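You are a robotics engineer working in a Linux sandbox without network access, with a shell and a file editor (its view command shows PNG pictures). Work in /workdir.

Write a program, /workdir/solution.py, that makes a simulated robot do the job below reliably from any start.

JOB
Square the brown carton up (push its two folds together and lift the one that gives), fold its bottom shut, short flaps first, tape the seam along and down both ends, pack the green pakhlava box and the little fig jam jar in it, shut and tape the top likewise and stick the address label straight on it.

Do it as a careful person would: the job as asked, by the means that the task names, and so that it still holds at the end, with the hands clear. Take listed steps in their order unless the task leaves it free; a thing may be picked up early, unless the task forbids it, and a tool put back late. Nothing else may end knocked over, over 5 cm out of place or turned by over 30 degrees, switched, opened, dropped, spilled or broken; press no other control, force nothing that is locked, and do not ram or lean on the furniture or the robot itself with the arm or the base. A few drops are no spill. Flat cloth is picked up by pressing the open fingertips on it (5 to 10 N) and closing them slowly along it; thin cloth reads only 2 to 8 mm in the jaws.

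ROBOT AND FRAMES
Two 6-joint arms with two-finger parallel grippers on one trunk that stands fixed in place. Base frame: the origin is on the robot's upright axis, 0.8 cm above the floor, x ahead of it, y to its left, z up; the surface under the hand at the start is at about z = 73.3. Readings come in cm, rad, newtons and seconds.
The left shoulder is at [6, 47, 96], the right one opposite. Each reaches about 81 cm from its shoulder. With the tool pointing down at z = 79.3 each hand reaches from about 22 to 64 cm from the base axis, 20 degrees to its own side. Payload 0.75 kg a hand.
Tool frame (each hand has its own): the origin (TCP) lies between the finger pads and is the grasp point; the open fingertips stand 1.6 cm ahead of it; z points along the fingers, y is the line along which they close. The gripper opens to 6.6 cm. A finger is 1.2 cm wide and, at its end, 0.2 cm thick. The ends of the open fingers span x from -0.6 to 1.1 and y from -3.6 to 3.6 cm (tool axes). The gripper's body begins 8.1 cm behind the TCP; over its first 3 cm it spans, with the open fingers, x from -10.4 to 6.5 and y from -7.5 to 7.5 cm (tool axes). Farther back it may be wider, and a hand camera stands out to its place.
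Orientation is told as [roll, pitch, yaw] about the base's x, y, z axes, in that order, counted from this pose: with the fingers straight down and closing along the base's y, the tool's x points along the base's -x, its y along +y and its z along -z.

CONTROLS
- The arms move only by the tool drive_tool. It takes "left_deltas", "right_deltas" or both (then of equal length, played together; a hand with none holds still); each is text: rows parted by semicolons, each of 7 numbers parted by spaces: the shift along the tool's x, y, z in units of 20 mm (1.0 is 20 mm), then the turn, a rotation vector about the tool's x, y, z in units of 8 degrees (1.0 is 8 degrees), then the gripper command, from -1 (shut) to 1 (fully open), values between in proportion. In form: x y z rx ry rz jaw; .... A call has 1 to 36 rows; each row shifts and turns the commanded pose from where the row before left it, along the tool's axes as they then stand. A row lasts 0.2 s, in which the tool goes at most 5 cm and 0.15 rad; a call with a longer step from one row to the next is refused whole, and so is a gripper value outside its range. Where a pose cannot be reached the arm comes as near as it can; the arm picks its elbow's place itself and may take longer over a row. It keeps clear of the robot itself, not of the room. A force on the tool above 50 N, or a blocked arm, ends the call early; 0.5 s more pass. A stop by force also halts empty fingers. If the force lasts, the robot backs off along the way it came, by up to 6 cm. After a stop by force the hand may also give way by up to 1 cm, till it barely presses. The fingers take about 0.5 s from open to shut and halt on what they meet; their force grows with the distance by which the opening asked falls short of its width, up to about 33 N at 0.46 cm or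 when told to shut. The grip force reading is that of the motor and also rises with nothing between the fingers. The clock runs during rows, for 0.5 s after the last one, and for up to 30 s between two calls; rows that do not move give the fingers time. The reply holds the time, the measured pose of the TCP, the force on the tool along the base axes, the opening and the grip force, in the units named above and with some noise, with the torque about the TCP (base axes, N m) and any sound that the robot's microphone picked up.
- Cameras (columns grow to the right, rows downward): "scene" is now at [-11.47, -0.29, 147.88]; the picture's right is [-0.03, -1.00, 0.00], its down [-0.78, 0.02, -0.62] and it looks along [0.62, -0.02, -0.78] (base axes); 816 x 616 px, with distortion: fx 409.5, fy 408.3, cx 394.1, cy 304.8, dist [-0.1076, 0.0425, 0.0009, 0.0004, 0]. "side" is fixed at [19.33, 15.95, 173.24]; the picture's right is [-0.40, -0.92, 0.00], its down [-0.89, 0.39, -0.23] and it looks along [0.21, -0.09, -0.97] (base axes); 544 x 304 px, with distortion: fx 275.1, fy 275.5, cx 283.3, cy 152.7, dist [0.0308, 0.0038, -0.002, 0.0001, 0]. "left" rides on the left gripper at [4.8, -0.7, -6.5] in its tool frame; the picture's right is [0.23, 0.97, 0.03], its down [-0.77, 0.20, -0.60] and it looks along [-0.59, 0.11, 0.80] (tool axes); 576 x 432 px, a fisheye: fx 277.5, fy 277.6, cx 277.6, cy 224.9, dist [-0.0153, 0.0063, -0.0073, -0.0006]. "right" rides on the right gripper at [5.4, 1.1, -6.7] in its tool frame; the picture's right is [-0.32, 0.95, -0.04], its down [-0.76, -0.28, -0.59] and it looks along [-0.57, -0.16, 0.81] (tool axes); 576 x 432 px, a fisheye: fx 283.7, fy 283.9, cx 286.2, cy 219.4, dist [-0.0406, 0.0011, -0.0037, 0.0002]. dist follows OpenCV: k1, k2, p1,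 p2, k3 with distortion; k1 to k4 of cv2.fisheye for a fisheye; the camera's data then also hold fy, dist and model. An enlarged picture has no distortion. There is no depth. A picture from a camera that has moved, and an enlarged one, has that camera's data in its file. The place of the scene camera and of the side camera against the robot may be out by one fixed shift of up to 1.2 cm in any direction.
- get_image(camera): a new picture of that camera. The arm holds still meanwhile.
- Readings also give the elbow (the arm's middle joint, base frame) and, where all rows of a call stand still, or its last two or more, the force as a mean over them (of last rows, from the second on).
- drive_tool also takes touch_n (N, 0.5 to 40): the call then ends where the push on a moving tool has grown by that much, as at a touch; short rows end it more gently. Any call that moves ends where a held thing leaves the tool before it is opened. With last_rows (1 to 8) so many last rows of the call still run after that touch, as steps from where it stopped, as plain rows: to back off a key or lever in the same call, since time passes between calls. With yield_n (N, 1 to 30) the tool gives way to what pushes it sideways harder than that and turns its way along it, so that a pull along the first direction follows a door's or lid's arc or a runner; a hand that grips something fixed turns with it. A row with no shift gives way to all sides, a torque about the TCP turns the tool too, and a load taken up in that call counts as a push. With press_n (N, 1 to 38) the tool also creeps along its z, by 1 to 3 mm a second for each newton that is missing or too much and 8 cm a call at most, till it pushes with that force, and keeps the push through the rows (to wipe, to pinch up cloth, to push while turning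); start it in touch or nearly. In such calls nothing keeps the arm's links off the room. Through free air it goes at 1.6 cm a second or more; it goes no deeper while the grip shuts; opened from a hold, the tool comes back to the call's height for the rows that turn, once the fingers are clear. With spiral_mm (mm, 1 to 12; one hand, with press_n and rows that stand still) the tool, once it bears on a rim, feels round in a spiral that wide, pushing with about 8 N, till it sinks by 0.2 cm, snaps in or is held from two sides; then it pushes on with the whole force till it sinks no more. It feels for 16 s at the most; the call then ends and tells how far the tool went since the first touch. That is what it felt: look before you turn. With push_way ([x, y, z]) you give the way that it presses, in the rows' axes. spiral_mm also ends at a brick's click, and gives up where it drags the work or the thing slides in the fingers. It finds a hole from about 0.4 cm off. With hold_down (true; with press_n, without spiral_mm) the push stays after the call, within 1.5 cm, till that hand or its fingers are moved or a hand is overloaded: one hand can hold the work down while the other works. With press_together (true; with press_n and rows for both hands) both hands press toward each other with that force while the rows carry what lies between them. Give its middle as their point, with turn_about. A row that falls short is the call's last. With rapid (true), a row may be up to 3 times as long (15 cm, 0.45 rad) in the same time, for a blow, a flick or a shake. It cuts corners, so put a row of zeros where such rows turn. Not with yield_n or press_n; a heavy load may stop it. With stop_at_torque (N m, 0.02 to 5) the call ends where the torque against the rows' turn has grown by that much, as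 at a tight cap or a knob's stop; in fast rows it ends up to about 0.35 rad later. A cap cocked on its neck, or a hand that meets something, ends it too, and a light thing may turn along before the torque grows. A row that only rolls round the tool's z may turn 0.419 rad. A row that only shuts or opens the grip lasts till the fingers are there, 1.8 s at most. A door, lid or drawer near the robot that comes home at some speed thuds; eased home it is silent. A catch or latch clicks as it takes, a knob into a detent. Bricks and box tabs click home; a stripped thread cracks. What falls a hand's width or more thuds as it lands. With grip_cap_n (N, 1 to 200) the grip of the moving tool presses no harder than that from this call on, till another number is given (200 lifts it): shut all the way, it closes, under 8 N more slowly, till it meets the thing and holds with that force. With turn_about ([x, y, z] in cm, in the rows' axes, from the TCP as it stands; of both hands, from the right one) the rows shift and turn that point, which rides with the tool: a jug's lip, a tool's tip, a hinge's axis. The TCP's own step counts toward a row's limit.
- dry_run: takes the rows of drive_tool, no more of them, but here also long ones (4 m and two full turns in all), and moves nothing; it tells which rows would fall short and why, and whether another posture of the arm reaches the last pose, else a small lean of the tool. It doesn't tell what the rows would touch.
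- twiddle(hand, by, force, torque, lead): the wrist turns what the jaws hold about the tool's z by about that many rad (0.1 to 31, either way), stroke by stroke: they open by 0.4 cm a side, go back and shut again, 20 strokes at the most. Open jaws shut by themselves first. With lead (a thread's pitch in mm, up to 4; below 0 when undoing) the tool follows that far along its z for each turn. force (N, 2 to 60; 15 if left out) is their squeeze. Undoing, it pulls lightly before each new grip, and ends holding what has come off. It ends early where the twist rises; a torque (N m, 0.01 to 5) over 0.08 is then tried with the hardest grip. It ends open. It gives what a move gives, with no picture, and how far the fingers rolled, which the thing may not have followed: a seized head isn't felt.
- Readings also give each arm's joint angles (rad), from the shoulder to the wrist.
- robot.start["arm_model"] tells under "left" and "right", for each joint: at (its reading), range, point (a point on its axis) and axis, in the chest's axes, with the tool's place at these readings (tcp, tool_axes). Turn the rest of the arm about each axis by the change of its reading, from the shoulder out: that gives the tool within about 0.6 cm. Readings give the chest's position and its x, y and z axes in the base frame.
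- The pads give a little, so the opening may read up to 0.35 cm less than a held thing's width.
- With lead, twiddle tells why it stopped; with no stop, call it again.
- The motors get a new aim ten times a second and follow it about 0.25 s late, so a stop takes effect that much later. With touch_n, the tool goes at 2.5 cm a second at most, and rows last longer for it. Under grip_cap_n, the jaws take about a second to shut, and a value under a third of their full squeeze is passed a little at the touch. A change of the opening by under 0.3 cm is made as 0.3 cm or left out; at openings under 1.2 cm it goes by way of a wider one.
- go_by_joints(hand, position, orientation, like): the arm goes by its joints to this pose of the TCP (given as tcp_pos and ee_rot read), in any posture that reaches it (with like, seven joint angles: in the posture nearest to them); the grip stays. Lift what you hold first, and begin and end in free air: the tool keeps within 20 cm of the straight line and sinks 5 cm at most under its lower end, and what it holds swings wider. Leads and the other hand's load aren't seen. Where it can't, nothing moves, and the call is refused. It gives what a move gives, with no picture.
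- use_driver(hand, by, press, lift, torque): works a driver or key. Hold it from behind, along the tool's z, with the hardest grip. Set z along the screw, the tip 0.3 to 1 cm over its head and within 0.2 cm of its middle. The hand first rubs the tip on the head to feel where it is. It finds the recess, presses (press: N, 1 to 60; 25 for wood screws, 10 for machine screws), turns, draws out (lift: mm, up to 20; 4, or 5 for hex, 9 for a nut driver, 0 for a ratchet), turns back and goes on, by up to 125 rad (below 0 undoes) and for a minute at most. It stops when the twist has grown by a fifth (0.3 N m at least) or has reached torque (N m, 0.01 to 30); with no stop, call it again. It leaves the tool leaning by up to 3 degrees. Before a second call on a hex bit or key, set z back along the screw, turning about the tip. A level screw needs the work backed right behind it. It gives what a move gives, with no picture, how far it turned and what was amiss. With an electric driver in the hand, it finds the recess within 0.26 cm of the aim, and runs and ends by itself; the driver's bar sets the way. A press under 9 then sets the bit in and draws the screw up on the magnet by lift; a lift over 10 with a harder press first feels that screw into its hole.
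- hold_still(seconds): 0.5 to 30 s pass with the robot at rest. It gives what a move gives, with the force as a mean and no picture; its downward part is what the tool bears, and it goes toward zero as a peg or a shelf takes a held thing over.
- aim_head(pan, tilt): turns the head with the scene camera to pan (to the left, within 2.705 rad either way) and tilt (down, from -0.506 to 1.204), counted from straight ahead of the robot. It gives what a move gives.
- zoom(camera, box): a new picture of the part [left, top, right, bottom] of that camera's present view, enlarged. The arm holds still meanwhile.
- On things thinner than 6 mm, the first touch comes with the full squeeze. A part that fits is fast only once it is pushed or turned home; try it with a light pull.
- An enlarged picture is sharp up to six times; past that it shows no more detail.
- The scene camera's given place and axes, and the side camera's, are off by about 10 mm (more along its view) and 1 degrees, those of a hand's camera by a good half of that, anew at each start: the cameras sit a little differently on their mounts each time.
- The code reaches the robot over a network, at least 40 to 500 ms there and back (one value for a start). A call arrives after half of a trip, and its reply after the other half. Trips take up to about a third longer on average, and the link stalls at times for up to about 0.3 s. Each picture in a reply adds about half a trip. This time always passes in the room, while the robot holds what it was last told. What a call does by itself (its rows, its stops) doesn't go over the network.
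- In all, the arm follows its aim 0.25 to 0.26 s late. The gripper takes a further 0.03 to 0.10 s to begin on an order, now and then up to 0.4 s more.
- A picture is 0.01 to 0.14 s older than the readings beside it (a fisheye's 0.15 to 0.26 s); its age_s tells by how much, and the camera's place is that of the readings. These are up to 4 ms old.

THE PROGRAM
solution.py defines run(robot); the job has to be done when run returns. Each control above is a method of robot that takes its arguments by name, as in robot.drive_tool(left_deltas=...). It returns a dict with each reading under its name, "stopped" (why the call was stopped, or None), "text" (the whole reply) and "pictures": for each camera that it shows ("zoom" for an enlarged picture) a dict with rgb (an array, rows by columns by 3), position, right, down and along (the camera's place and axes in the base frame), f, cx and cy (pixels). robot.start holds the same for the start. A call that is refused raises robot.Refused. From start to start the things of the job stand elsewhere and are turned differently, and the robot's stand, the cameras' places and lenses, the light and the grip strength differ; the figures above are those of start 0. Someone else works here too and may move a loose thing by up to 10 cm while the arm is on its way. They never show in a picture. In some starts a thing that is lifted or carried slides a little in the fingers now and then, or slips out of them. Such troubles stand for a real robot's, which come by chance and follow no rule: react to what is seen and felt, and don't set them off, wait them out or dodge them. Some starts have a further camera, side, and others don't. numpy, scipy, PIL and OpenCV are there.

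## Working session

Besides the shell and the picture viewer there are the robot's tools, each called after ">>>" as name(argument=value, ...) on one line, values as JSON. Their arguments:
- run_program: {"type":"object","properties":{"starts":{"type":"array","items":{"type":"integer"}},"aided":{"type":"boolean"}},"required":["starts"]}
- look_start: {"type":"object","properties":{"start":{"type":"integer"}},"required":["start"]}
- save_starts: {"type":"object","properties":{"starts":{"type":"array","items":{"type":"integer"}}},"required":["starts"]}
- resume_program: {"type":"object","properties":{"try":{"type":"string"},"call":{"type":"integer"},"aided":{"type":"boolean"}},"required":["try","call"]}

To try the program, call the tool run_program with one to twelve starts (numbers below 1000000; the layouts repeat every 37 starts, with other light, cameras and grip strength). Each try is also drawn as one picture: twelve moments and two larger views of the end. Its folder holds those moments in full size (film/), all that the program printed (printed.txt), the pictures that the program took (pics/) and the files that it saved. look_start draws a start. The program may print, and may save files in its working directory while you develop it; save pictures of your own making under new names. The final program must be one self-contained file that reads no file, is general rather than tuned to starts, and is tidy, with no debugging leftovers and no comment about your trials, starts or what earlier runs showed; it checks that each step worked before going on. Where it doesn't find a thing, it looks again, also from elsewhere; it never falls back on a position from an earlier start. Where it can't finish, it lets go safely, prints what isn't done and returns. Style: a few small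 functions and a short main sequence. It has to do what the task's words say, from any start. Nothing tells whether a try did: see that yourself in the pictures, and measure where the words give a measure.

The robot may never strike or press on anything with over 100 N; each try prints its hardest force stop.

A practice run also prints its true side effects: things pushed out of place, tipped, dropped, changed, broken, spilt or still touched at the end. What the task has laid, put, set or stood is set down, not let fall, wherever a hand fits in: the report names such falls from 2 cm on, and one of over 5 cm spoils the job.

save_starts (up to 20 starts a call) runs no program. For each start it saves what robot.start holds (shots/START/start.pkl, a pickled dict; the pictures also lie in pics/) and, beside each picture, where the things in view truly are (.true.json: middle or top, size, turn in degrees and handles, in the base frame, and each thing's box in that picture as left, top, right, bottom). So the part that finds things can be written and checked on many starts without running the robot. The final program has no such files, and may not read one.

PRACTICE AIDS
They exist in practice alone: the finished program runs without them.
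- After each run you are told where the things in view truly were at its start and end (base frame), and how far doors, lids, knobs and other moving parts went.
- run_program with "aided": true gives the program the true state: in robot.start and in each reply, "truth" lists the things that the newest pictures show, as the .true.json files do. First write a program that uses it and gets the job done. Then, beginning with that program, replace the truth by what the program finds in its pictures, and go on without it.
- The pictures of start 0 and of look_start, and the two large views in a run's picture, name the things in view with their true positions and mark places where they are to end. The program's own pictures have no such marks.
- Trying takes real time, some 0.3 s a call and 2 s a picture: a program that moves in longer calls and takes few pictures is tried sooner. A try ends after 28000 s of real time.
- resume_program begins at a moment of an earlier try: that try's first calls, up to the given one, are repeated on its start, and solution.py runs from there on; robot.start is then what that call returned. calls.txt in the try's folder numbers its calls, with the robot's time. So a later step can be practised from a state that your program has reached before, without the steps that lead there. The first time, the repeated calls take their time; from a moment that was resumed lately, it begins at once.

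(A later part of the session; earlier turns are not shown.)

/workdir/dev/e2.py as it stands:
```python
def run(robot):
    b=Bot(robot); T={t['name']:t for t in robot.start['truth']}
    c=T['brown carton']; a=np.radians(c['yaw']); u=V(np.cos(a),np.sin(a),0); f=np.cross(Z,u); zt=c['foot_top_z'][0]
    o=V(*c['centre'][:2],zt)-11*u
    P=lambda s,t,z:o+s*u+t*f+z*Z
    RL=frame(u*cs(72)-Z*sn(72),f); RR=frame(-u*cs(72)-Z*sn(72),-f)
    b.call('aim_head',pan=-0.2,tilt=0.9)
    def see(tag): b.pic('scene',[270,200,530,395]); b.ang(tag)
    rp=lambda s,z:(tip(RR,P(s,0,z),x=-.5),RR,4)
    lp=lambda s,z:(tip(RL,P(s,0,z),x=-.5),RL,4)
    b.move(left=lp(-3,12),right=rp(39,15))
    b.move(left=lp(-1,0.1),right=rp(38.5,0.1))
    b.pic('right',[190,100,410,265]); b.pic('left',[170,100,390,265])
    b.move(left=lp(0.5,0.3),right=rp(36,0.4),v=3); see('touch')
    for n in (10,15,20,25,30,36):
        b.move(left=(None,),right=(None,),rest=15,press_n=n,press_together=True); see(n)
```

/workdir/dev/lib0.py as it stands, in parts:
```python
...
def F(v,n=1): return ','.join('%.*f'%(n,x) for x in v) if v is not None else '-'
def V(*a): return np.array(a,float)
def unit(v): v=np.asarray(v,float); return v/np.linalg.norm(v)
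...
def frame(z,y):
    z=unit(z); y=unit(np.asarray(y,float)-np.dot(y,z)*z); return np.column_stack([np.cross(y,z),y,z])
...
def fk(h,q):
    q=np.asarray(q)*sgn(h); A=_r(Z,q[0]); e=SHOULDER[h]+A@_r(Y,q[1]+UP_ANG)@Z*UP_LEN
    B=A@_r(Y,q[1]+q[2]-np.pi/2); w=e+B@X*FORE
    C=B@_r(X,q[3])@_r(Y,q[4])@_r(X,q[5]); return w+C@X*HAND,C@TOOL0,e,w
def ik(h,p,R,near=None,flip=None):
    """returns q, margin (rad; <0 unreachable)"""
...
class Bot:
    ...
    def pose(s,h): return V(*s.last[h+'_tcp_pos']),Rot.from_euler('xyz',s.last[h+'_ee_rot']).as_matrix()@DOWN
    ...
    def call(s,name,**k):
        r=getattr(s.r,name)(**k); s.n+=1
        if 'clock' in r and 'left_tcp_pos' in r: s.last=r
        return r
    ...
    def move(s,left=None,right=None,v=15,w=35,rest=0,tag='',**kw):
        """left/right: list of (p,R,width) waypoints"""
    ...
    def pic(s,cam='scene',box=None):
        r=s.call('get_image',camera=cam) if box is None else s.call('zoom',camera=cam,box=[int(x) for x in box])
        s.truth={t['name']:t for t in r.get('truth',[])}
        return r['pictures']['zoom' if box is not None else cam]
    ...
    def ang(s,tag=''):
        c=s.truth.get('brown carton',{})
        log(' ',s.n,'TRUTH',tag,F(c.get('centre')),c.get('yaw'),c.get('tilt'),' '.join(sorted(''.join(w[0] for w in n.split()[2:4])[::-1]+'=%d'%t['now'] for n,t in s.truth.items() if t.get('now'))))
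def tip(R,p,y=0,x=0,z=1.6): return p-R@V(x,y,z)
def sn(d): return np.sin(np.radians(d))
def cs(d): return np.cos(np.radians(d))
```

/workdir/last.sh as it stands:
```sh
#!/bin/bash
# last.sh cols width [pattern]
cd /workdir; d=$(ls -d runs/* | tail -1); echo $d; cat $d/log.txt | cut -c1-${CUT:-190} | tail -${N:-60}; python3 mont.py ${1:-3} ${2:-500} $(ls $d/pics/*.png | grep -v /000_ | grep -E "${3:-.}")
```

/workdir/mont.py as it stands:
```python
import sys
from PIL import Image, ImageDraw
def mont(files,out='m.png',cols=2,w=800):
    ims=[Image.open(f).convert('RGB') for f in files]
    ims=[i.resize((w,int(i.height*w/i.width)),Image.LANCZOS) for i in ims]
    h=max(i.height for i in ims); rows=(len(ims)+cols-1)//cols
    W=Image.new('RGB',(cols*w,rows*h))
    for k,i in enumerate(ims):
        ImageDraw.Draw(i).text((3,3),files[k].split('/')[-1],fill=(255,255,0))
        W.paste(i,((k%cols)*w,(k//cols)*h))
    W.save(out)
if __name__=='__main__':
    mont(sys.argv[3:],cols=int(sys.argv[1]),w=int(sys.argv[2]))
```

View /workdir/m.png

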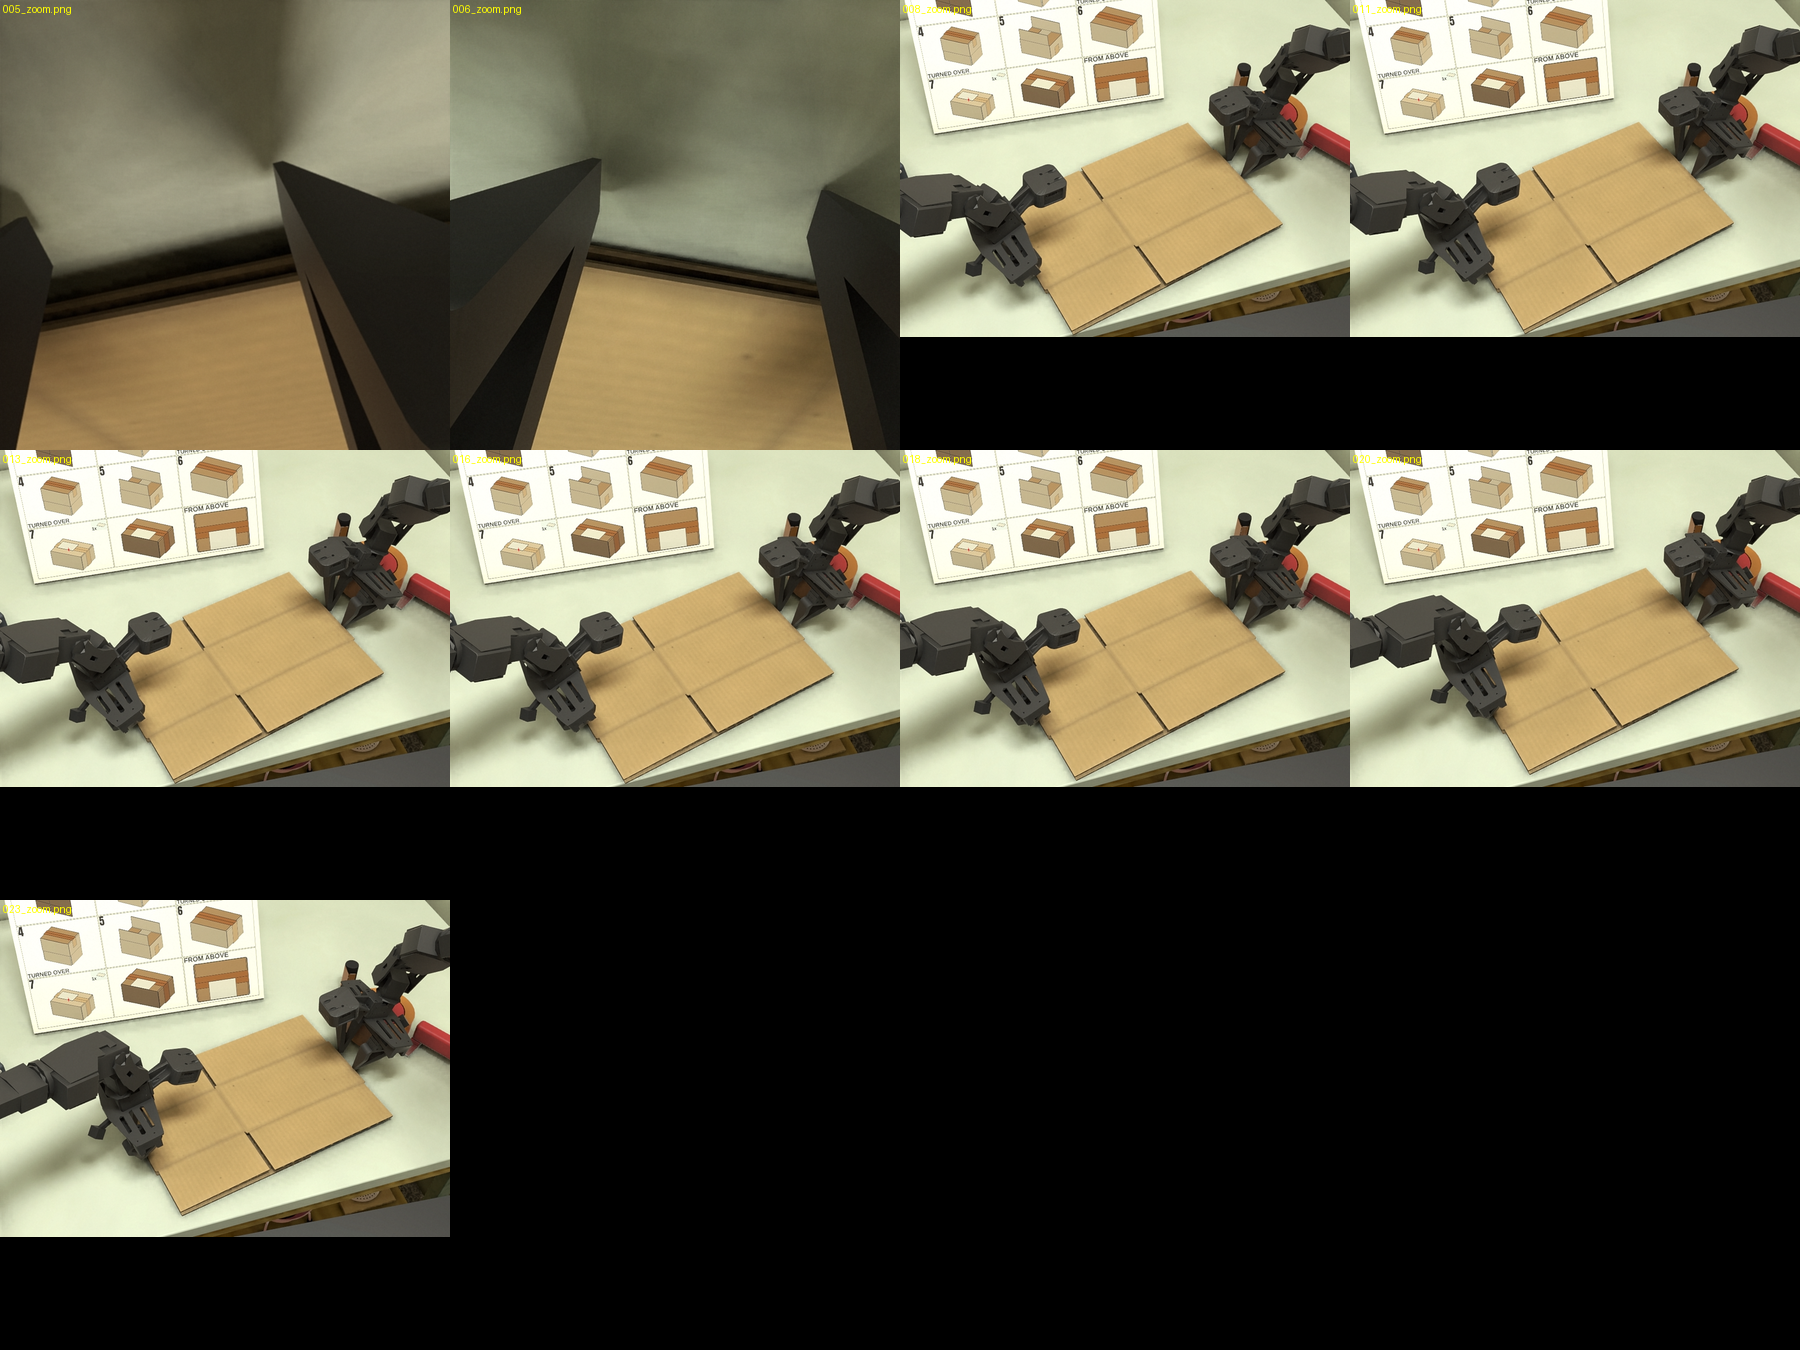

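```bash
cd /workdir; cat >> dev/lib0.py <<'EOF'
def jac(h,q):
    p,R=fk(h,q)[:2]; J=np.zeros((6,6))
    for i in range(6):
        p2,R2=fk(h,q+np.eye(6)[i]*1e-5)[:2]; J[:3,i]=(p2-p)/100/1e-5; J[3:,i]=Rot.from_matrix(R2@R.T).as_rotvec()/1e-5
    return J
def recs(f):
    out=[]; f=open(f,'rb')
    while True:
        try: out.append(pickle.load(f))
        except EOFError: return out
EOF
cd /tmp; cat > k.py <<'EOF'
import sys;sys.path.insert(0,'/workdir/dev')
from lib0 import *
for n,tag,h,c,r in recs(sys.argv[1])[:int(sys.argv[2])]:
    q=np.delete(V(*r[h+'_joint angles']),2); qc=ik(h,*c,q)[0]
    tau=jac(h,q).T@np.r_[r[h+'_ft_force'],r[h+'_wrist_torque']]
    print(n,h[0],'dq mrad',F((qc-q)*1000,0),' tau',F(-tau,2))
EOF
python3 k.py /workdir/runs/008_start3/rec.pkl 6
cd /workdir; python3 - <<'EOF'
s=open('/workdir/dev/e2.py').read()
s=s[:s.index("    b.pic('right'")]
s+='''    b.move(left=lp(0.,0.3),right=rp(36,0.4),v=3); see('touch')
    K=V(43,265,227,78,37,10.4)
    def forced(h,pose,Fv):
        q=ik(h,pose[0],pose[1],b.q(h))[0]; p,R=fk(h,q+jac(h,q)[:3].T@Fv/K)[:2]; return p,R,pose[2]
    for n in (8,12,16,20,24,28):
        b.move(left=forced('left',lp(0,.3),u*n),right=forced('right',rp(37,.4),-u*n),v=5); see(n)
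    for z in (1,2,3,4):
        b.move(right=forced('right',rp(37,z),-u*n),v=5); see(z)
'''
open('/workdir/dev/e2.py','w').write(s)
EOF
cat dev/lib0.py dev/e2.py > solution.py
```

```text
2 l dq mrad -1,8,-6,4,-5,0  tau -0.10,-0.44,-2.81,0.09,-1.80,0.03
2 r dq mrad -2,9,-17,-15,6,6  tau -0.15,-0.34,-2.42,0.45,-1.47,0.02
3 l dq mrad 3,11,-1,9,-17,-10  tau 0.42,0.81,-3.01,0.20,-2.18,-0.05
3 r dq mrad -4,6,3,-22,-4,20  tau -0.79,2.52,0.81,-0.23,-0.41,0.14
6 l dq mrad 2,6,1,5,-11,-4  tau -0.17,-0.19,-2.84,-0.01,-1.76,-0.04
6 r dq mrad 38,-8,12,-15,2,12  tau 3.19,2.71,4.41,0.39,2.18,-0.00
```

>>> run_program(starts=[3], aided=true)

```text
start 3: the program ran to its end; ended at 29 s after 25 calls; force stops 0; side effects: pc carton right is still touched; pc carton left is still touched; picture: runs/009_start3/film.png
truly, at the start (base frame, cm): brown carton middle [39.1, -11.7, 74.3], turned -72.0 degrees; green pakhlava box middle [34.1, 31.5, 75.9], turned -30.0 degrees; brown carton inside top [34.8, -13.1, 82.0], turned -72.0 degrees; little fig jam jar middle [32.5, 20.8, 76.7], turned -97.0 degrees; address label middle [51.8, 21.5, 81.7], turned -56.0 degrees; brown carton left bottom flap middle [29.9, -10.9, 75.0], turned to 0.0 degrees (shut 90.0, open 0.0); brown carton left wall middle [38.0, -8.4, 75.0], turned to 2.0 degrees (shut 90.0, open 0.0); brown carton front bottom flap middle [30.6, -14.4, 74.3], turned to 0.0 degrees (shut 90.0, open 0.0); brown carton left top flap middle [46.1, -5.8, 75.0], turned to 0.0 degrees (shut 90.0, open 0.0); brown carton front top flap middle [47.5, -9.0, 74.3], turned to 0.0 degrees (shut 90.0, open 0.0); brown carton back bottom flap middle [35.2, -28.7, 75.2], turned to 0.0 degrees (shut 90.0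, open 0.0); brown carton back wall middle [43.6, -26.0, 75.2], turned to 178.0 degrees (shut 90.0, open 0.0); label feeder middle [54.0, 22.9, 77.9], turned -56.0 degrees; brown carton back top flap middle [52.1, -23.3, 75.2], turned to 0.0 degrees (shut 90.0, open 0.0)
truly, at the end (base frame, cm): brown carton middle [38.4, -11.3, 74.9], turned -75.0 degrees; green pakhlava box middle [34.1, 31.5, 75.9], turned -30.0 degrees; brown carton inside top [33.9, -12.0, 82.6], turned -75.0 degrees; little fig jam jar middle [32.5, 20.8, 76.7], turned -97.0 degrees; address label middle [51.8, 21.5, 81.7], turned -56.0 degrees; brown carton left wall middle [37.5, -7.9, 75.4], turned to 2.0 degrees (shut 90.0, open 0.0); brown carton right wall middle [43.0, -29.2, 76.2], turned to 2.0 degrees (shut 90.0, open 0.0); brown carton left top flap middle [45.7, -5.7, 75.4], turned to 0.0 degrees (shut 90.0, open 0.0); brown carton left bottom flap middle [29.3, -10.0, 75.4], turned to 0.0 degrees (shut 90.0, open 0.0); brown carton right top flap middle [51.2, -27.0, 76.2], turned to -0.0 degrees (shut 90.0, open 0.0); brown carton back wall middle [42.1, -25.7, 76.7], turned to 178.0 degrees (shut 90.0, open 0.0); brown carton right bottom flap middle [34.8, -31.3, 76.2], turned to -0.0 degrees (shut 90.0, open 0.0); red tape gun middle [52.0, -48.8, 77.1], turned 35.0 degrees; brown carton front top flap middle [47.0, -9.1, 74.9], turned to 0.0 degrees (shut 90.0, open 0.0); brown carton front bottom flap middle [29.8, -13.5, 74.9], turned to 0.0 degrees (shut 90.0, open 0.0); brown carton back top flap middle [50.7, -23.5, 76.7], turned to 0.0 degrees (shut 90.0, open 0.0)
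truly, parts that move: brown carton left bottom flap turns from 90 (shut) to 0 (open) degrees: 0 at the start, 0 to 0 on the way, 0 at the end; brown carton left wall turns from 90 (shut) to 0 (open) degrees: 2 at the start, 2 to 2 on the way, 2 at the end; brown carton front bottom flap turns from 90 (shut) to 0 (open) degrees: 0 at the start, 0 to 0 on the way, 0 at the end; brown carton left top flap turns from 90 (shut) to 0 (open) degrees: 0 at the start, 0 to 0 on the way, 0 at the end; brown carton front top flap turns from 90 (shut) to 0 (open) degrees: 0 at the start, 0 to 0 on the way, 0 at the end; brown carton back bottom flap turns from 90 (shut) to 0 (open) degrees: 0 at the start, 0 to 0 on the way, 0 at the end; brown carton back wall turns from 90 (shut) to 0 (open) degrees: 178 at the start, 178 to 178 on the way, 178 at the end; brown carton back top flap turns from 90 (shut) to 0 (open) degrees: 0 at the start, 0 to 0 on the way, 0 at the end
```

```bash
cd /workdir; CUT=300 ./last.sh 4 350; cd /tmp; python3 k.py $(ls -d /workdir/runs/* | tail -1)/rec.pkl 30
```

```text
runs/009_start3
2  l p 34.4,2.8,87.7 e -0.1,0.2,0.1 F -5,8,1 w 3.9
2  r p 47.7,-38.9,90.6 e -0.4,0.4,-0.0 F -8,-1,0 w 3.9
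3  l p 35.1,0.9,76.1 e 0.0,0.2,0.4 F -5,9,4 w 3.9
3  r p 48.1,-38.3,76.1 e 0.2,0.5,0.4 F -2,1,6 w 3.88
4  l p 35.5,-0.2,76.1 e 0.1,0.1,0.2 F -5,9,3 w 3.9
4  r p 48.0,-37.7,75.9 e 0.8,-1.3,-0.1 F 9,-5,2 w 3.93
  5 TRUTH touch 39.1,-11.7,74.3 -72.0 0 wb=178 wl=2
6  l p 35.5,-0.8,76.3 e 0.6,1.3,-0.5 F -4,12,9 w 3.93
6  r p 47.5,-37.1,75.9 e 1.4,-3.2,-0.0 F 5,-13,-1 w 3.9
  7 TRUTH 8 39.0,-11.8,74.4 -73.0 0 wb=178 wl=2
8  l p 35.5,-0.8,76.4 e 0.9,2.1,-1.0 F -6,18,10 w 3.93
8  r p 47.4,-37.2,75.9 e 2.1,-5.0,-0.1 F 8,-19,-1 w 3.9
  9 TRUTH 12 39.0,-11.8,74.4 -73.0 0 wb=178 wl=2
10  l p 35.5,-0.9,76.4 e 1.2,3.0,-1.5 F 1,0,5 w 3.91
10  r p 47.3,-37.3,75.9 e 2.9,-6.7,-0.1 F -2,-1,0 w 3.9
   TEXT ['stopped in row 2 (right hand): the arm was blocked (hand on something outside); the commanded pose is now the measured one']
  11 TRUTH 16 39.0,-11.9,74.4 -73.0 0 wb=178 wl=2
12  l p 35.5,-1.1,76.5 e 1.4,3.7,-1.9 F -4,5,1 w 3.9
12  r p 47.2,-37.4,76.0 e 3.8,-8.4,-0.0 F -1,-0,1 w 3.9
   TEXT ['stopped in row 10 (right hand): the arm was blocked (hand on something outside); the commanded pose is now the measured one']
  13 TRUTH 20 39.0,-12.0,74.4 -73.0 0 wb=178 wl=2
14  l p 35.7,-1.4,76.6 e 1.9,4.2,-2.3 F 0,-1,3 w 3.9
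14  r p 47.0,-37.5,76.0 e 4.6,-10.0,-0.1 F -2,-1,1 w 3.9
   TEXT ['stopped in row 9 (right hand): the arm was blocked (hand on something outside); the commanded pose is now the measured one']
  15 TRUTH 24 39.0,-12.0,74.4 -73.0 0 wb=178 wl=2
16  l p 35.7,-1.7,76.7 e 2.3,4.8,-2.8 F -0,1,2 w 3.91
16  r p 47.0,-37.6,76.0 e 5.6,-11.5,-0.1 F -2,-1,-0 w 3.9
   TEXT ['stopped in row 9 (right hand): the arm was blocked (hand on something outside); the commanded pose is now the measured one']
  17 TRUTH 28 38.9,-12.0,74.4 -73.0 0 wb=178 wl=2
18  r p 46.3,-37.5,76.0 e 5.0,-11.5,-0.6 F -1,-0,1 w 3.9
   TEXT ['stopped in row 9 (right hand): the arm was blocked (hand on something outside); the commanded pose is now the measured one']
  19 TRUTH 1 38.7,-11.9,74.4 -74.0 0 wb=178 wl=2
20  r p 45.9,-37.4,76.4 e 4.5,-11.4,-1.2 F -2,-1,2 w 3.9
   TEXT ['stopped in row 9 (right hand): the arm was blocked (hand on something outside); the commanded pose is now the measured one']
  21 TRUTH 2 38.5,-11.7,74.5 -75.0 1 wb=178 wl=2
22  r p 45.8,-37.2,77.2 e 4.4,-11.2,-1.5 F -0,-1,1 w 3.9
   TEXT ['stopped in row 10 (right hand): the arm was blocked (hand on something outside); the commanded pose is now the measured one']
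  23 TRUTH 3 38.5,-11.5,74.7 -75.0 2 wb=178 wl=2
24  r p 45.6,-37.0,78.0 e 4.1,-11.1,-1.6 F 0,-1,0 w 3.9
   TEXT ['stopped in row 10 (right hand): the arm was blocked (hand on something outside); the commanded pose is now the measured one']
  25 TRUTH 4 38.4,-11.3,74.9 -75.0 3 wb=178 wl=2
2 l dq mrad -1,8,-6,4,-5,0  tau -0.10,-0.44,-2.81,0.09,-1.80,0.03
2 r dq mrad -2,9,-17,-15,6,6  tau -0.15,-0.34,-2.42,0.45,-1.47,0.02
3 l dq mrad 3,11,-3,9,-16,-10  tau 0.06,-0.09,-2.76,0.13,-1.74,0.01
3 r dq mrad -4,5,5,-22,-4,22  tau -0.81,2.43,0.68,-0.22,-0.46,0.13
4 l dq mrad 1,5,1,6,-7,-4  tau 0.40,-0.48,-2.91,0.15,-1.67,-0.01
4 r dq mrad 38,-10,17,-12,-3,7  tau 2.91,2.80,3.97,0.25,1.90,-0.06
6 l dq mrad 20,-1,-5,11,-31,26  tau 1.11,2.51,-1.90,0.48,-2.10,0.33
6 r dq mrad 79,-4,8,4,15,19  tau 6.03,0.76,1.91,1.62,1.99,-0.05
8 l dq mrad 31,-4,-13,15,-47,38  tau 2.13,1.67,-4.09,0.84,-3.34,0.42
8 r dq mrad 118,-3,10,15,19,12  tau 8.76,1.43,2.87,2.37,2.71,-0.05
10 l dq mrad 44,-7,-19,20,-62,49  tau 0.34,2.80,1.63,-0.01,0.44,0.08
10 r dq mrad 159,-1,11,24,26,10  tau 0.13,-0.36,-0.79,0.21,-0.42,0.05
12 l dq mrad 54,-9,-26,24,-75,57  tau -0.15,-0.35,-1.75,-0.07,-0.96,-0.05
12 r dq mrad 197,3,8,43,37,-2  tau -0.13,0.20,-0.32,0.13,-0.24,0.09
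14 l dq mrad 63,-9,-39,24,-65,66  tau -0.23,1.92,1.35,-0.09,0.50,0.05
14 r dq mrad 235,6,8,56,46,3  tau -0.02,0.21,-0.40,0.16,-0.37,0.11
16 l dq mrad 75,-12,-43,22,-71,70  tau 0.04,0.86,0.35,-0.03,0.06,0.02
16 r dq mrad 274,8,6,68,57,-6  tau 0.22,-0.56,-0.88,0.23,-0.37,0.00
18 r dq mrad 270,-1,-4,71,54,-18  tau -0.15,0.06,-0.48,0.03,-0.52,0.01
20 r dq mrad 267,-10,-15,70,60,-29  tau 0.18,0.08,-0.74,0.11,-0.64,-0.02
22 r dq mrad 262,-12,-20,71,69,-32  tau 0.45,0.23,-0.08,0.11,-0.26,-0.03
24 r dq mrad 257,-17,-20,70,62,-37  tau 0.31,0.01,-0.00,0.08,-0.13,-0.05
```

```bash
cd /workdir
cat >> dev/lib0.py <<'EOF'
KJ=V(70,265,227,78,45,10.4)
def forced(b,h,pose,Fv):
    q=ik(h,pose[0],pose[1],b.q(h))[0]; p,R=fk(h,q+jac(h,q)[:3].T@Fv/KJ)[:2]; return (p,R)+tuple(pose[2:])
EOF
python3 - <<'EOF'
s=open('/workdir/dev/e2.py').read()
s=s[:s.index("    RL=frame")]
s+='''    RL=frame(u*cs(66)-Z*sn(66),f); RR=frame(-u*cs(62)-Z*sn(62),-f)
    b.call('aim_head',pan=-0.2,tilt=0.9)
    def see(tag): b.pic('scene',[230,200,490,395]); b.ang(tag)
    rp=lambda s,z:(tip(RR,P(s,0,z),x=-.5),RR,0)
    lp=lambda s,z:(tip(RL,P(s,0,z),x=-.5),RL,0)
    b.move(left=lp(-9,12),right=rp(39,15))
    b.move(left=lp(-7,0.),right=rp(38.5,0.4))
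    b.move(right=rp(30,.6),v=4); see('slid')
    o=o-7*u
    for z in (0.4,0.7,1.0):
        b.move(left=lp(-1,1),right=rp(38.5,3)); b.move(left=lp(0,0),right=rp(38,z),v=4)
        b.move(right=rp(36,z+.2),v=4)
        b.pic('right',[220,130,380,250]); b.pic('left',[200,130,360,250])
        b.move(left=forced(b,'left',lp(0,.1),u*10),right=forced(b,'right',rp(37,z+.2),-u*18),v=5); see(z)
        b.move(right=forced(b,'right',rp(37,z+2.5),-u*18),v=2); see(z)
        b.move(right=forced(b,'right',rp(37,z),-u*6),v=4)
'''
open('/workdir/dev/e2.py','w').write(s)
EOF
cat dev/lib0.py dev/e2.py > solution.py
```

```text
(no output)
```

>>> run_program(starts=[3], aided=true)

```text
start 3: the program ran to its end; ended at 36 s after 35 calls; force stops 0; side effects: pc carton is still touched; pc carton left is still touched; picture: runs/010_start3/film.png
truly, at the start (base frame, cm): brown carton middle [39.1, -11.7, 74.3], turned -72.0 degrees; green pakhlava box middle [34.1, 31.5, 75.9], turned -30.0 degrees; brown carton inside top [34.8, -13.1, 82.0], turned -72.0 degrees; little fig jam jar middle [32.5, 20.8, 76.7], turned -97.0 degrees; address label middle [51.8, 21.5, 81.7], turned -56.0 degrees; brown carton left bottom flap middle [29.9, -10.9, 75.0], turned to 0.0 degrees (shut 90.0, open 0.0); brown carton left wall middle [38.0, -8.4, 75.0], turned to 2.0 degrees (shut 90.0, open 0.0); brown carton front bottom flap middle [30.6, -14.4, 74.3], turned to 0.0 degrees (shut 90.0, open 0.0); brown carton left top flap middle [46.1, -5.8, 75.0], turned to 0.0 degrees (shut 90.0, open 0.0); brown carton front top flap middle [47.5, -9.0, 74.3], turned to 0.0 degrees (shut 90.0, open 0.0); brown carton back bottom flap middle [35.2, -28.7, 75.2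], turned to 0.0 degrees (shut 90.0, open 0.0); brown carton back wall middle [43.6, -26.0, 75.2], turned to 178.0 degrees (shut 90.0, open 0.0); label feeder middle [54.0, 22.9, 77.9], turned -56.0 degrees; brown carton back top flap middle [52.1, -23.3, 75.2], turned to 0.0 degrees (shut 90.0, open 0.0)
truly, at the end (base frame, cm): brown carton middle [37.0, -6.1, 74.7], turned -74.0 degrees; green pakhlava box middle [34.1, 31.5, 75.9], turned -30.0 degrees; brown carton inside top [32.7, -7.5, 82.4], turned -74.0 degrees; little fig jam jar middle [32.5, 20.8, 76.7], turned -97.0 degrees; address label middle [51.8, 21.5, 81.7], turned -56.0 degrees; brown carton right wall middle [42.0, -23.9, 74.4], turned to 2.0 degrees (shut 90.0, open 0.0); brown carton left wall middle [36.0, -2.7, 75.4], turned to 2.0 degrees (shut 90.0, open 0.0); brown carton back wall middle [41.0, -20.5, 75.1], turned to 178.0 degrees (shut 90.0, open 0.0); brown carton right top flap middle [50.1, -21.6, 74.4], turned to 0.1 degrees (shut 90.0, open 0.0); brown carton right bottom flap middle [33.8, -26.2, 74.4], turned to 0.1 degrees (shut 90.0, open 0.0); brown carton left bottom flap middle [27.8, -5.0, 75.4], turned to 0.0 degrees (shut 90.0, open 0.0); brown carton back top flap middle [49.6, -18.1, 75.1], turned to 0.0 degrees (shut 90.0, open 0.0); brown carton left top flap middle [44.2, -0.4, 75.4], turned to 0.0 degrees (shut 90.0, open 0.0); brown carton back bottom flap middle [32.5, -22.9, 75.1], turned to 0.0 degrees (shut 90.0, open 0.0); brown carton front bottom flap middle [28.4, -8.5, 74.7], turned to -0.0 degrees (shut 90.0, open 0.0); brown carton front top flap middle [45.5, -3.7, 74.7], turned to 0.0 degrees (shut 90.0, open 0.0)
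truly, parts that move: brown carton left bottom flap turns from 90 (shut) to 0 (open) degrees: 0 at the start, 0 to 0 on the way, 0 at the end; brown carton left wall turns from 90 (shut) to 0 (open) degrees: 2 at the start, 2 to 10 on the way, 2 at the end; brown carton front bottom flap turns from 90 (shut) to 0 (open) degrees: 0 at the start, 0 to 0 on the way, -0 at the end; brown carton left top flap turns from 90 (shut) to 0 (open) degrees: 0 at the start, 0 to 0 on the way, 0 at the end; brown carton front top flap turns from 90 (shut) to 0 (open) degrees: 0 at the start, 0 to 0 on the way, 0 at the end; brown carton back bottom flap turns from 90 (shut) to 0 (open) degrees: 0 at the start, 0 to 0 on the way, 0 at the end; brown carton back wall turns from 90 (shut) to 0 (open) degrees: 178 at the start, 170 to 178 on the way, 178 at the end; brown carton back top flap turns from 90 (shut) to 0 (open) degrees: 0 at the start, 0 to 0 on the way, 0 at the end
```

```bash
cd /workdir; CUT=150 ./last.sh 4 350
```

```text
runs/010_start3
2  l p 32.7,8.2,88.0 e 0.1,-0.2,0.6 F 1,-1,4 w 0.0
2  r p 47.7,-39.2,90.4 e -0.4,0.3,0.0 F -8,-1,0 w 0.0
3  l p 33.2,6.7,76.0 e -0.0,0.2,0.6 F -8,14,14 w 0.0
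3  r p 48.3,-38.5,76.5 e 0.3,0.5,0.7 F -4,0,11 w 0.0
4  r p 45.5,-30.7,75.8 e 0.2,0.2,-0.2 F 8,1,1 w 0.0
  5 TRUTH slid 36.6,-5.2,74.5 -71.0 1 wb=178 wl=2
6  l p 32.9,7.1,76.0 e -0.0,-0.3,-0.4 F 5,-8,-5 w 0.0
6  r p 45.6,-32.0,77.6 e -0.2,0.4,-0.8 F 7,0,-6 w 0.0
7  l p 33.1,6.8,76.0 e -0.0,0.4,0.6 F -12,18,16 w 0.0
7  r p 45.7,-31.5,76.1 e 0.1,0.3,0.3 F -1,-1,4 w 0.0
8  r p 45.4,-30.3,75.9 e 0.3,-0.3,-0.1 F 6,-4,-1 w 0.0
11  l p 34.0,6.8,76.0 e 0.6,1.8,-0.6 F -8,20,9 w 0.0
11  r p 44.6,-30.4,76.0 e 2.1,-4.1,-0.2 F 0,-17,-0 w 0.0
  12 TRUTH 0.4 36.8,-4.6,74.4 -74.0 0 wb=177 wl=2
13  r p 44.3,-30.4,77.5 e 1.7,-4.1,-1.0 F 4,-17,-4 w 0.0
  14 TRUTH 0.4 36.7,-4.6,74.4 -75.0 0 wb=172 wl=7
15  r p 45.1,-30.7,76.0 e 0.6,-1.4,0.2 F -2,-7,3 w 0.0
16  l p 32.9,7.2,76.0 e -0.0,-0.3,-0.4 F 6,-8,-5 w 0.0
16  r p 45.3,-32.1,77.4 e -0.5,0.3,-1.0 F 0,-0,-6 w 0.0
17  l p 33.1,6.9,76.0 e -0.1,0.4,0.6 F -13,22,20 w 0.0
17  r p 45.6,-31.6,76.3 e -0.1,0.2,0.2 F -6,-1,4 w 0.0
18  r p 45.3,-30.1,76.1 e 0.3,-0.1,-0.2 F 6,-1,-1 w 0.0
21  l p 33.5,6.6,76.0 e 0.1,1.6,-0.6 F -10,22,12 w 0.0
21  r p 44.6,-30.4,76.2 e 2.1,-4.1,-0.3 F 1,-18,-1 w 0.0
  22 TRUTH 0.7 36.4,-4.7,74.4 -73.0 0 wb=177 wl=2
23  r p 44.5,-30.3,78.1 e 2.0,-4.0,-0.7 F 9,-15,-4 w 0.0
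  24 TRUTH 0.7 36.4,-4.8,74.4 -73.0 0 wb=170 wl=10
25  r p 45.0,-30.7,76.2 e 0.6,-1.4,0.1 F -3,-8,4 w 0.0
26  l p 32.8,7.1,76.0 e -0.1,-0.3,-0.4 F 5,-7,-5 w 0.0
26  r p 45.3,-31.9,77.4 e -0.5,0.5,-1.0 F 0,0,-6 w 0.0
27  l p 33.2,6.7,76.0 e -0.0,0.3,0.6 F -11,17,17 w 0.0
27  r p 45.8,-31.5,76.6 e 0.2,0.4,0.3 F -1,0,3 w 0.0
28  r p 45.3,-29.9,76.5 e 0.3,0.1,-0.1 F 6,-1,-1 w 0.0
31  l p 33.5,5.2,76.6 e 0.1,0.2,-0.0 F -4,7,3 w 0.0
31  r p 42.8,-26.1,76.8 e 0.3,0.2,-0.0 F -0,-1,-0 w 0.0
  32 TRUTH 1.0 37.0,-6.0,74.7 -74.0 2 wb=178 wl=2
33  r p 42.5,-26.1,78.3 e -0.1,0.3,-0.8 F 6,3,-5 w 0.0
  34 TRUTH 1.0 37.0,-6.1,74.7 -74.0 2 wb=178 wl=2
35  r p 44.5,-28.9,76.8 e 0.1,0.4,0.3 F -2,-1,4 w 0.0
```

View /workdir/m.png

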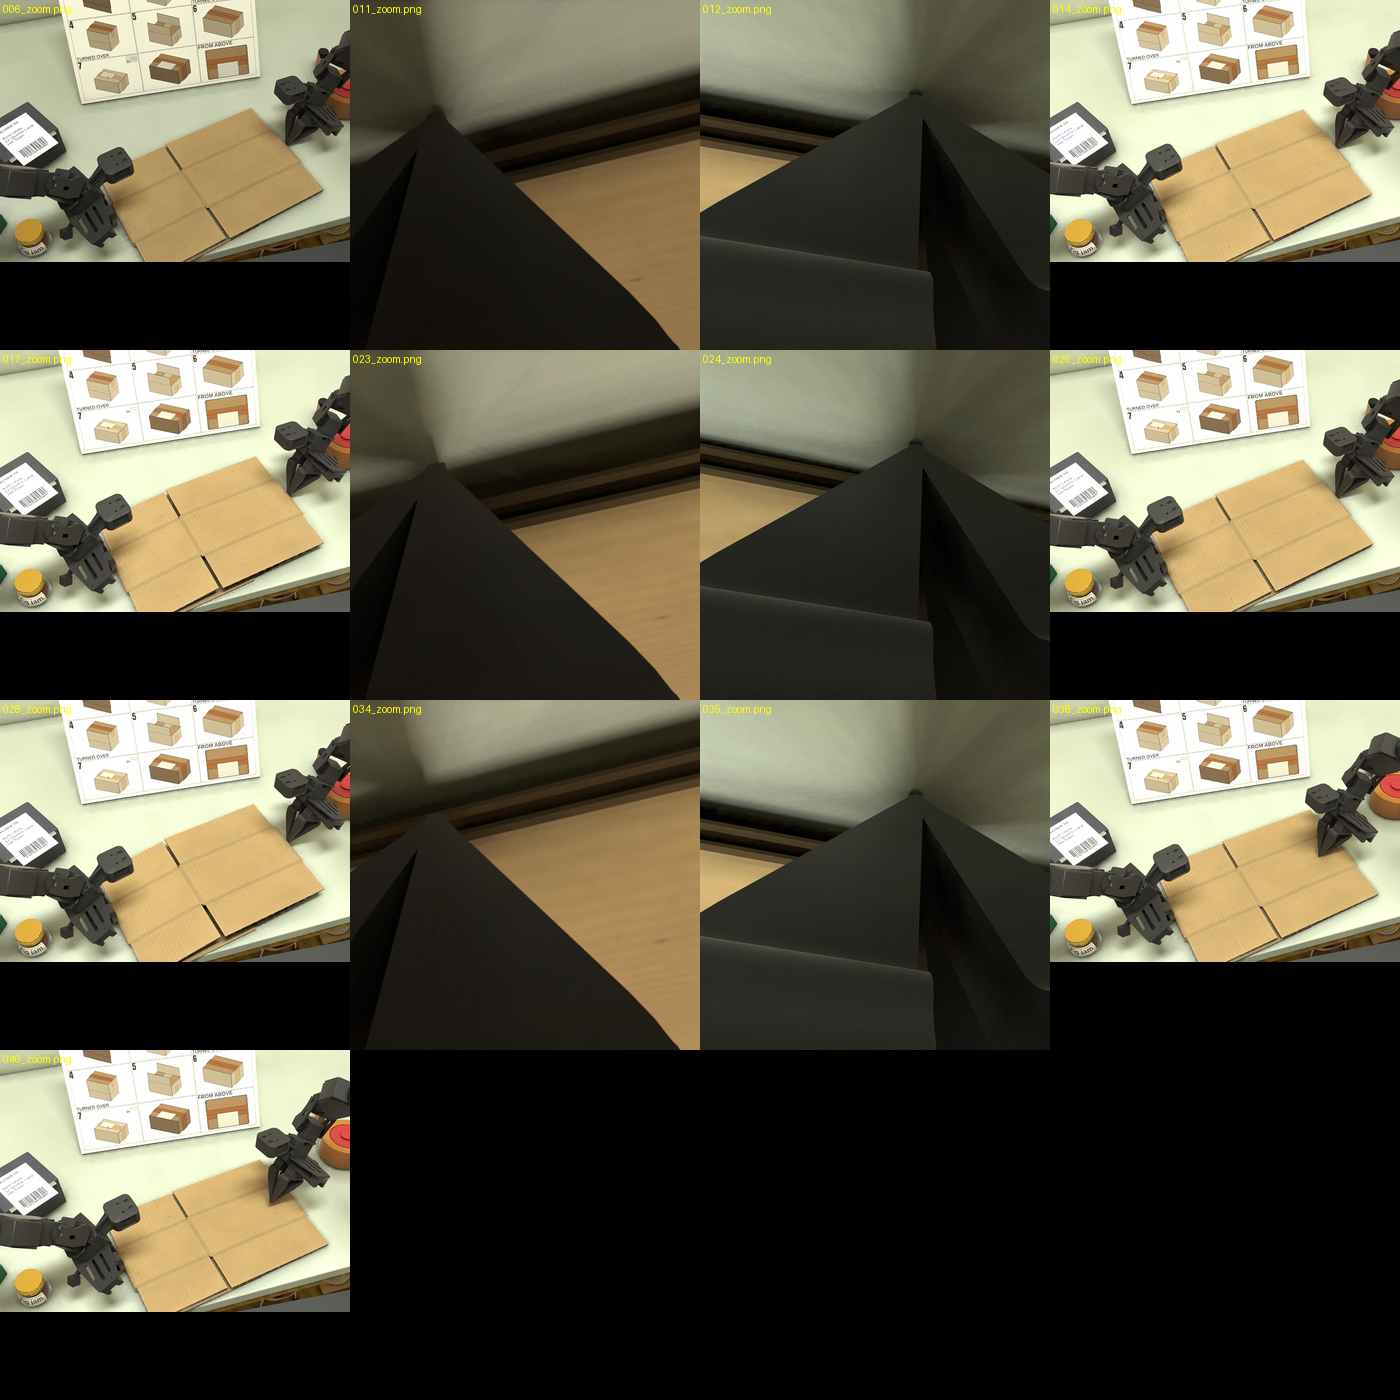

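```bash
cd /workdir
python3 - <<'EOF'
s=open('/workdir/dev/e2.py').read()
s=s[:s.index("    RL=frame")]
s+='''    RL=lambda e:frame(u*cs(e)-Z*sn(e),f); RR=lambda e:frame(-u*cs(e)-Z*sn(e),-f)
    b.call('aim_head',pan=-0.2,tilt=0.9)
    def see(tag): b.pic('scene',[200,170,500,395]); b.ang(tag)
    rp=lambda s,z,e=62:(tip(RR(e),P(s,0,z),x=-.5),RR(e),3)
    lp=lambda s,z,e=64:(tip(RL(e),P(s,0,z),x=-.5),RL(e),3)
    b.move(left=lp(-7,12),right=rp(39,15))
    b.move(left=lp(-4,0.),right=rp(38.5,0.5))
    b.move(right=rp(32.5,.7),v=4); see('slid')
    o=o-4*u
    def go(A,v=5):
        L=[];R=[]
        for a in A:
            n=np.interp(a,[2,8,20,40],[18,14,5,1]); d=unit(u*(22+15*cs(a))+Z*15*sn(a))
            L.append(forced(b,'left',lp(0,np.interp(a,[20,70],[.1,.5]),np.interp(a,[20,70],[64,44])),d*n*.55))
            R.append(forced(b,'right',rp(22+15*cs(a),.3+15*sn(a),np.interp(a,[20,70],[62,40])),-d*n))
        b.move(left=L,right=R,v=v); see(A[-1])
    go([2]); go([8,14,20],3); go([30,40,50,60]); go([70,80,90]); go([100,110]); go([100,90]); go([80,70]); go([60,50]);go([40,30])
    b.move(right=rp(40,20)); see('free'); b.call('hold_still',seconds=20); see('wait')
'''
open('/workdir/dev/e2.py','w').write(s)
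EOF
cat dev/lib0.py dev/e2.py > solution.py
```

```text
(no output)
```

>>> run_program(starts=[3], aided=true)

```text
start 3: the program ran to its end; ended at 51 s after 27 calls; force stops 0; side effects: pc carton left is still touched; picture: runs/011_start3/film.png
truly, at the start (base frame, cm): brown carton middle [39.1, -11.7, 74.3], turned -72.0 degrees; green pakhlava box middle [34.1, 31.5, 75.9], turned -30.0 degrees; brown carton inside top [34.8, -13.1, 82.0], turned -72.0 degrees; little fig jam jar middle [32.5, 20.8, 76.7], turned -97.0 degrees; address label middle [51.8, 21.5, 81.7], turned -56.0 degrees; brown carton left bottom flap middle [29.9, -10.9, 75.0], turned to 0.0 degrees (shut 90.0, open 0.0); brown carton left wall middle [38.0, -8.4, 75.0], turned to 2.0 degrees (shut 90.0, open 0.0); brown carton front bottom flap middle [30.6, -14.4, 74.3], turned to 0.0 degrees (shut 90.0, open 0.0); brown carton left top flap middle [46.1, -5.8, 75.0], turned to 0.0 degrees (shut 90.0, open 0.0); brown carton front top flap middle [47.5, -9.0, 74.3], turned to 0.0 degrees (shut 90.0, open 0.0); brown carton back bottom flap middle [35.2, -28.7, 75.2], turned to 0.0 degrees (shut 90.0, open 0.0); brown carton back wall middle [43.6, -26.0, 75.2], turned to 178.0 degrees (shut 90.0, open 0.0); label feeder middle [54.0, 22.9, 77.9], turned -56.0 degrees; brown carton back top flap middle [52.1, -23.3, 75.2], turned to 0.0 degrees (shut 90.0, open 0.0)
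truly, at the end (base frame, cm): brown carton middle [38.0, -7.8, 74.3], turned -71.0 degrees; green pakhlava box middle [34.1, 31.5, 75.9], turned -30.0 degrees; brown carton inside top [33.8, -9.2, 82.0], turned -71.0 degrees; little fig jam jar middle [32.5, 20.8, 76.7], turned -97.0 degrees; address label middle [51.8, 21.5, 81.7], turned -56.0 degrees; brown carton left wall middle [36.5, -3.4, 78.5], turned to 30.8 degrees (shut 90.0, open 0.0); brown carton left top flap middle [44.6, -0.6, 78.5], turned to 0.0 degrees (shut 90.0, open 0.0); brown carton left bottom flap middle [28.5, -6.1, 78.5], turned to 0.0 degrees (shut 90.0, open 0.0); brown carton front top flap middle [46.4, -4.9, 74.4], turned to 1.0 degrees (shut 90.0, open 0.0); brown carton front bottom flap middle [29.6, -10.6, 74.4], turned to 0.9 degrees (shut 90.0, open 0.0); brown carton right wall middle [43.6, -24.4, 78.2], turned to 30.8 degrees (shut 90.0, open 0.0); brown carton back wall middle [42.1, -20.0, 82.4], turned to 149.2 degrees (shut 90.0, open 0.0); red tape gun middle [52.2, -49.1, 77.1], turned 34.0 degrees; brown carton right bottom flap middle [35.6, -27.1, 78.2], turned to -0.0 degrees (shut 90.0, open 0.0); brown carton right top flap middle [51.7, -21.7, 78.2], turned to -0.0 degrees (shut 90.0, open 0.0); brown carton back bottom flap middle [33.7, -22.8, 82.4], turned to 0.0 degrees (shut 90.0, open 0.0)
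truly, parts that move: brown carton left bottom flap turns from 90 (shut) to 0 (open) degrees: 0 at the start, 0 to 0 on the way, 0 at the end; brown carton left wall turns from 90 (shut) to 0 (open) degrees: 2 at the start, 2 to 95.7 on the way, 30.8 at the end; brown carton front bottom flap turns from 90 (shut) to 0 (open) degrees: 0 at the start, 0 to 1 on the way, 0.9 at the end; brown carton left top flap turns from 90 (shut) to 0 (open) degrees: 0 at the start, 0 to 0 on the way, 0 at the end; brown carton front top flap turns from 90 (shut) to 0 (open) degrees: 0 at the start, 0 to 4.5 on the way, 1 at the end; brown carton back bottom flap turns from 90 (shut) to 0 (open) degrees: 0 at the start, 0 to 0 on the way, 0 at the end; brown carton back wall turns from 90 (shut) to 0 (open) degrees: 178 at the start, 84.3 to 178 on the way, 149.2 at the end; brown carton back top flap turns from 90 (shut) to 0 (open) degrees: 0 at the start, 0 to 0 on the way, 0 at the end
```

```bash
cd /workdir; CUT=150 ./last.sh 4 350
```

```text
runs/011_start3
2  l p 33.3,6.3,88.1 e 0.1,-0.2,0.6 F 1,-1,4 w 2.93
2  r p 47.8,-39.1,90.4 e -0.4,0.3,0.0 F -8,-1,0 w 2.93
3  l p 34.1,3.9,76.1 e 0.0,0.3,0.7 F -10,15,14 w 2.91
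3  r p 48.3,-38.3,76.6 e 0.3,0.7,0.7 F -3,1,10 w 2.89
4  r p 46.3,-33.1,75.8 e 0.2,0.2,-0.2 F 8,0,1 w 2.93
  5 TRUTH slid 37.9,-7.4,74.5 -73.0 1 wb=178 wl=2
6  l p 34.2,3.9,76.1 e 0.0,1.7,-0.6 F -14,26,15 w 2.87
6  r p 45.7,-33.1,75.9 e 2.1,-4.1,-0.5 F 10,-17,-3 w 2.93
  7 TRUTH 2 38.1,-7.2,74.4 -72.0 0 wb=177 wl=2
8  l p 34.4,3.8,76.1 e 0.2,0.6,0.2 F -8,13,8 w 2.91
8  r p 45.9,-33.0,80.0 e 0.6,-1.4,-0.8 F 9,-5,-5 w 2.93
  9 TRUTH 20 38.2,-7.4,75.1 -72.0 3 wb=170 wl=9
10  l p 34.3,3.9,76.2 e 0.3,0.0,0.6 F -5,8,8 w 2.91
10  r p 44.4,-27.6,87.6 e 0.5,-0.9,-0.7 F 10,-1,-3 w 2.93
  11 TRUTH 60 38.4,-7.5,74.6 -72.0 1 tf=0 wb=123 wl=56
12  l p 34.3,3.9,76.1 e 0.3,0.1,0.6 F -5,9,11 w 2.93
12  r p 42.0,-19.9,90.2 e 0.5,-0.2,0.1 F 8,-0,3 w 2.93
  13 TRUTH 90 38.4,-7.5,74.7 -72.0 2 tf=0 wb=89 wl=90 wr=90
14  l p 34.4,4.0,76.1 e 0.4,0.1,0.6 F -7,14,6 w 2.87
14  r p 42.9,-18.2,90.7 e 2.9,-3.4,1.5 F -2,-23,22 w 3.08
  15 TRUTH 110 38.2,-7.9,74.9 -70.0 5 tf=4 wb=84 wl=95 wr=95
16  l p 34.5,4.0,76.2 e 0.5,0.1,0.6 F -2,6,6 w 2.94
16  r p 41.9,-19.5,90.3 e 0.3,0.2,0.2 F 1,-0,0 w 2.93
  17 TRUTH 90 38.2,-8.0,74.3 -71.0 0 bf=0 tf=1 wb=88 wl=91 wr=91
18  l p 34.5,4.0,76.2 e 0.5,0.1,0.6 F -2,6,7 w 2.94
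18  r p 43.4,-24.5,89.5 e 0.2,0.0,0.3 F -6,-1,3 w 2.93
  19 TRUTH 70 38.1,-7.9,74.4 -71.0 0 bf=0 tf=1 wb=109 wl=70
20  l p 34.6,3.8,76.2 e 0.6,0.0,0.6 F -2,5,9 w 2.93
20  r p 44.6,-28.8,87.1 e 0.1,-0.2,0.3 F -6,-3,5 w 2.93
  21 TRUTH 50 38.1,-7.9,74.4 -71.0 1 bf=1 tf=1 wb=130 wl=49
22  l p 34.4,3.7,76.2 e 0.3,0.2,0.5 F -4,6,3 w 2.93
22  r p 45.8,-31.5,83.5 e 0.5,-0.3,0.5 F 2,-2,4 w 2.93
  23 TRUTH 30 38.0,-7.8,74.3 -71.0 0 bf=1 tf=1 wb=149 wl=30
24  r p 46.9,-36.4,94.2 e -0.3,0.2,-1.2 F 0,0,-5 w 2.93
  25 TRUTH free 38.0,-7.8,74.3 -71.0 0 bf=1 tf=1 wb=149 wl=30
  27 TRUTH wait 38.0,-7.8,74.3 -71.0 0 bf=0 tf=1 wb=149 wl=30
```

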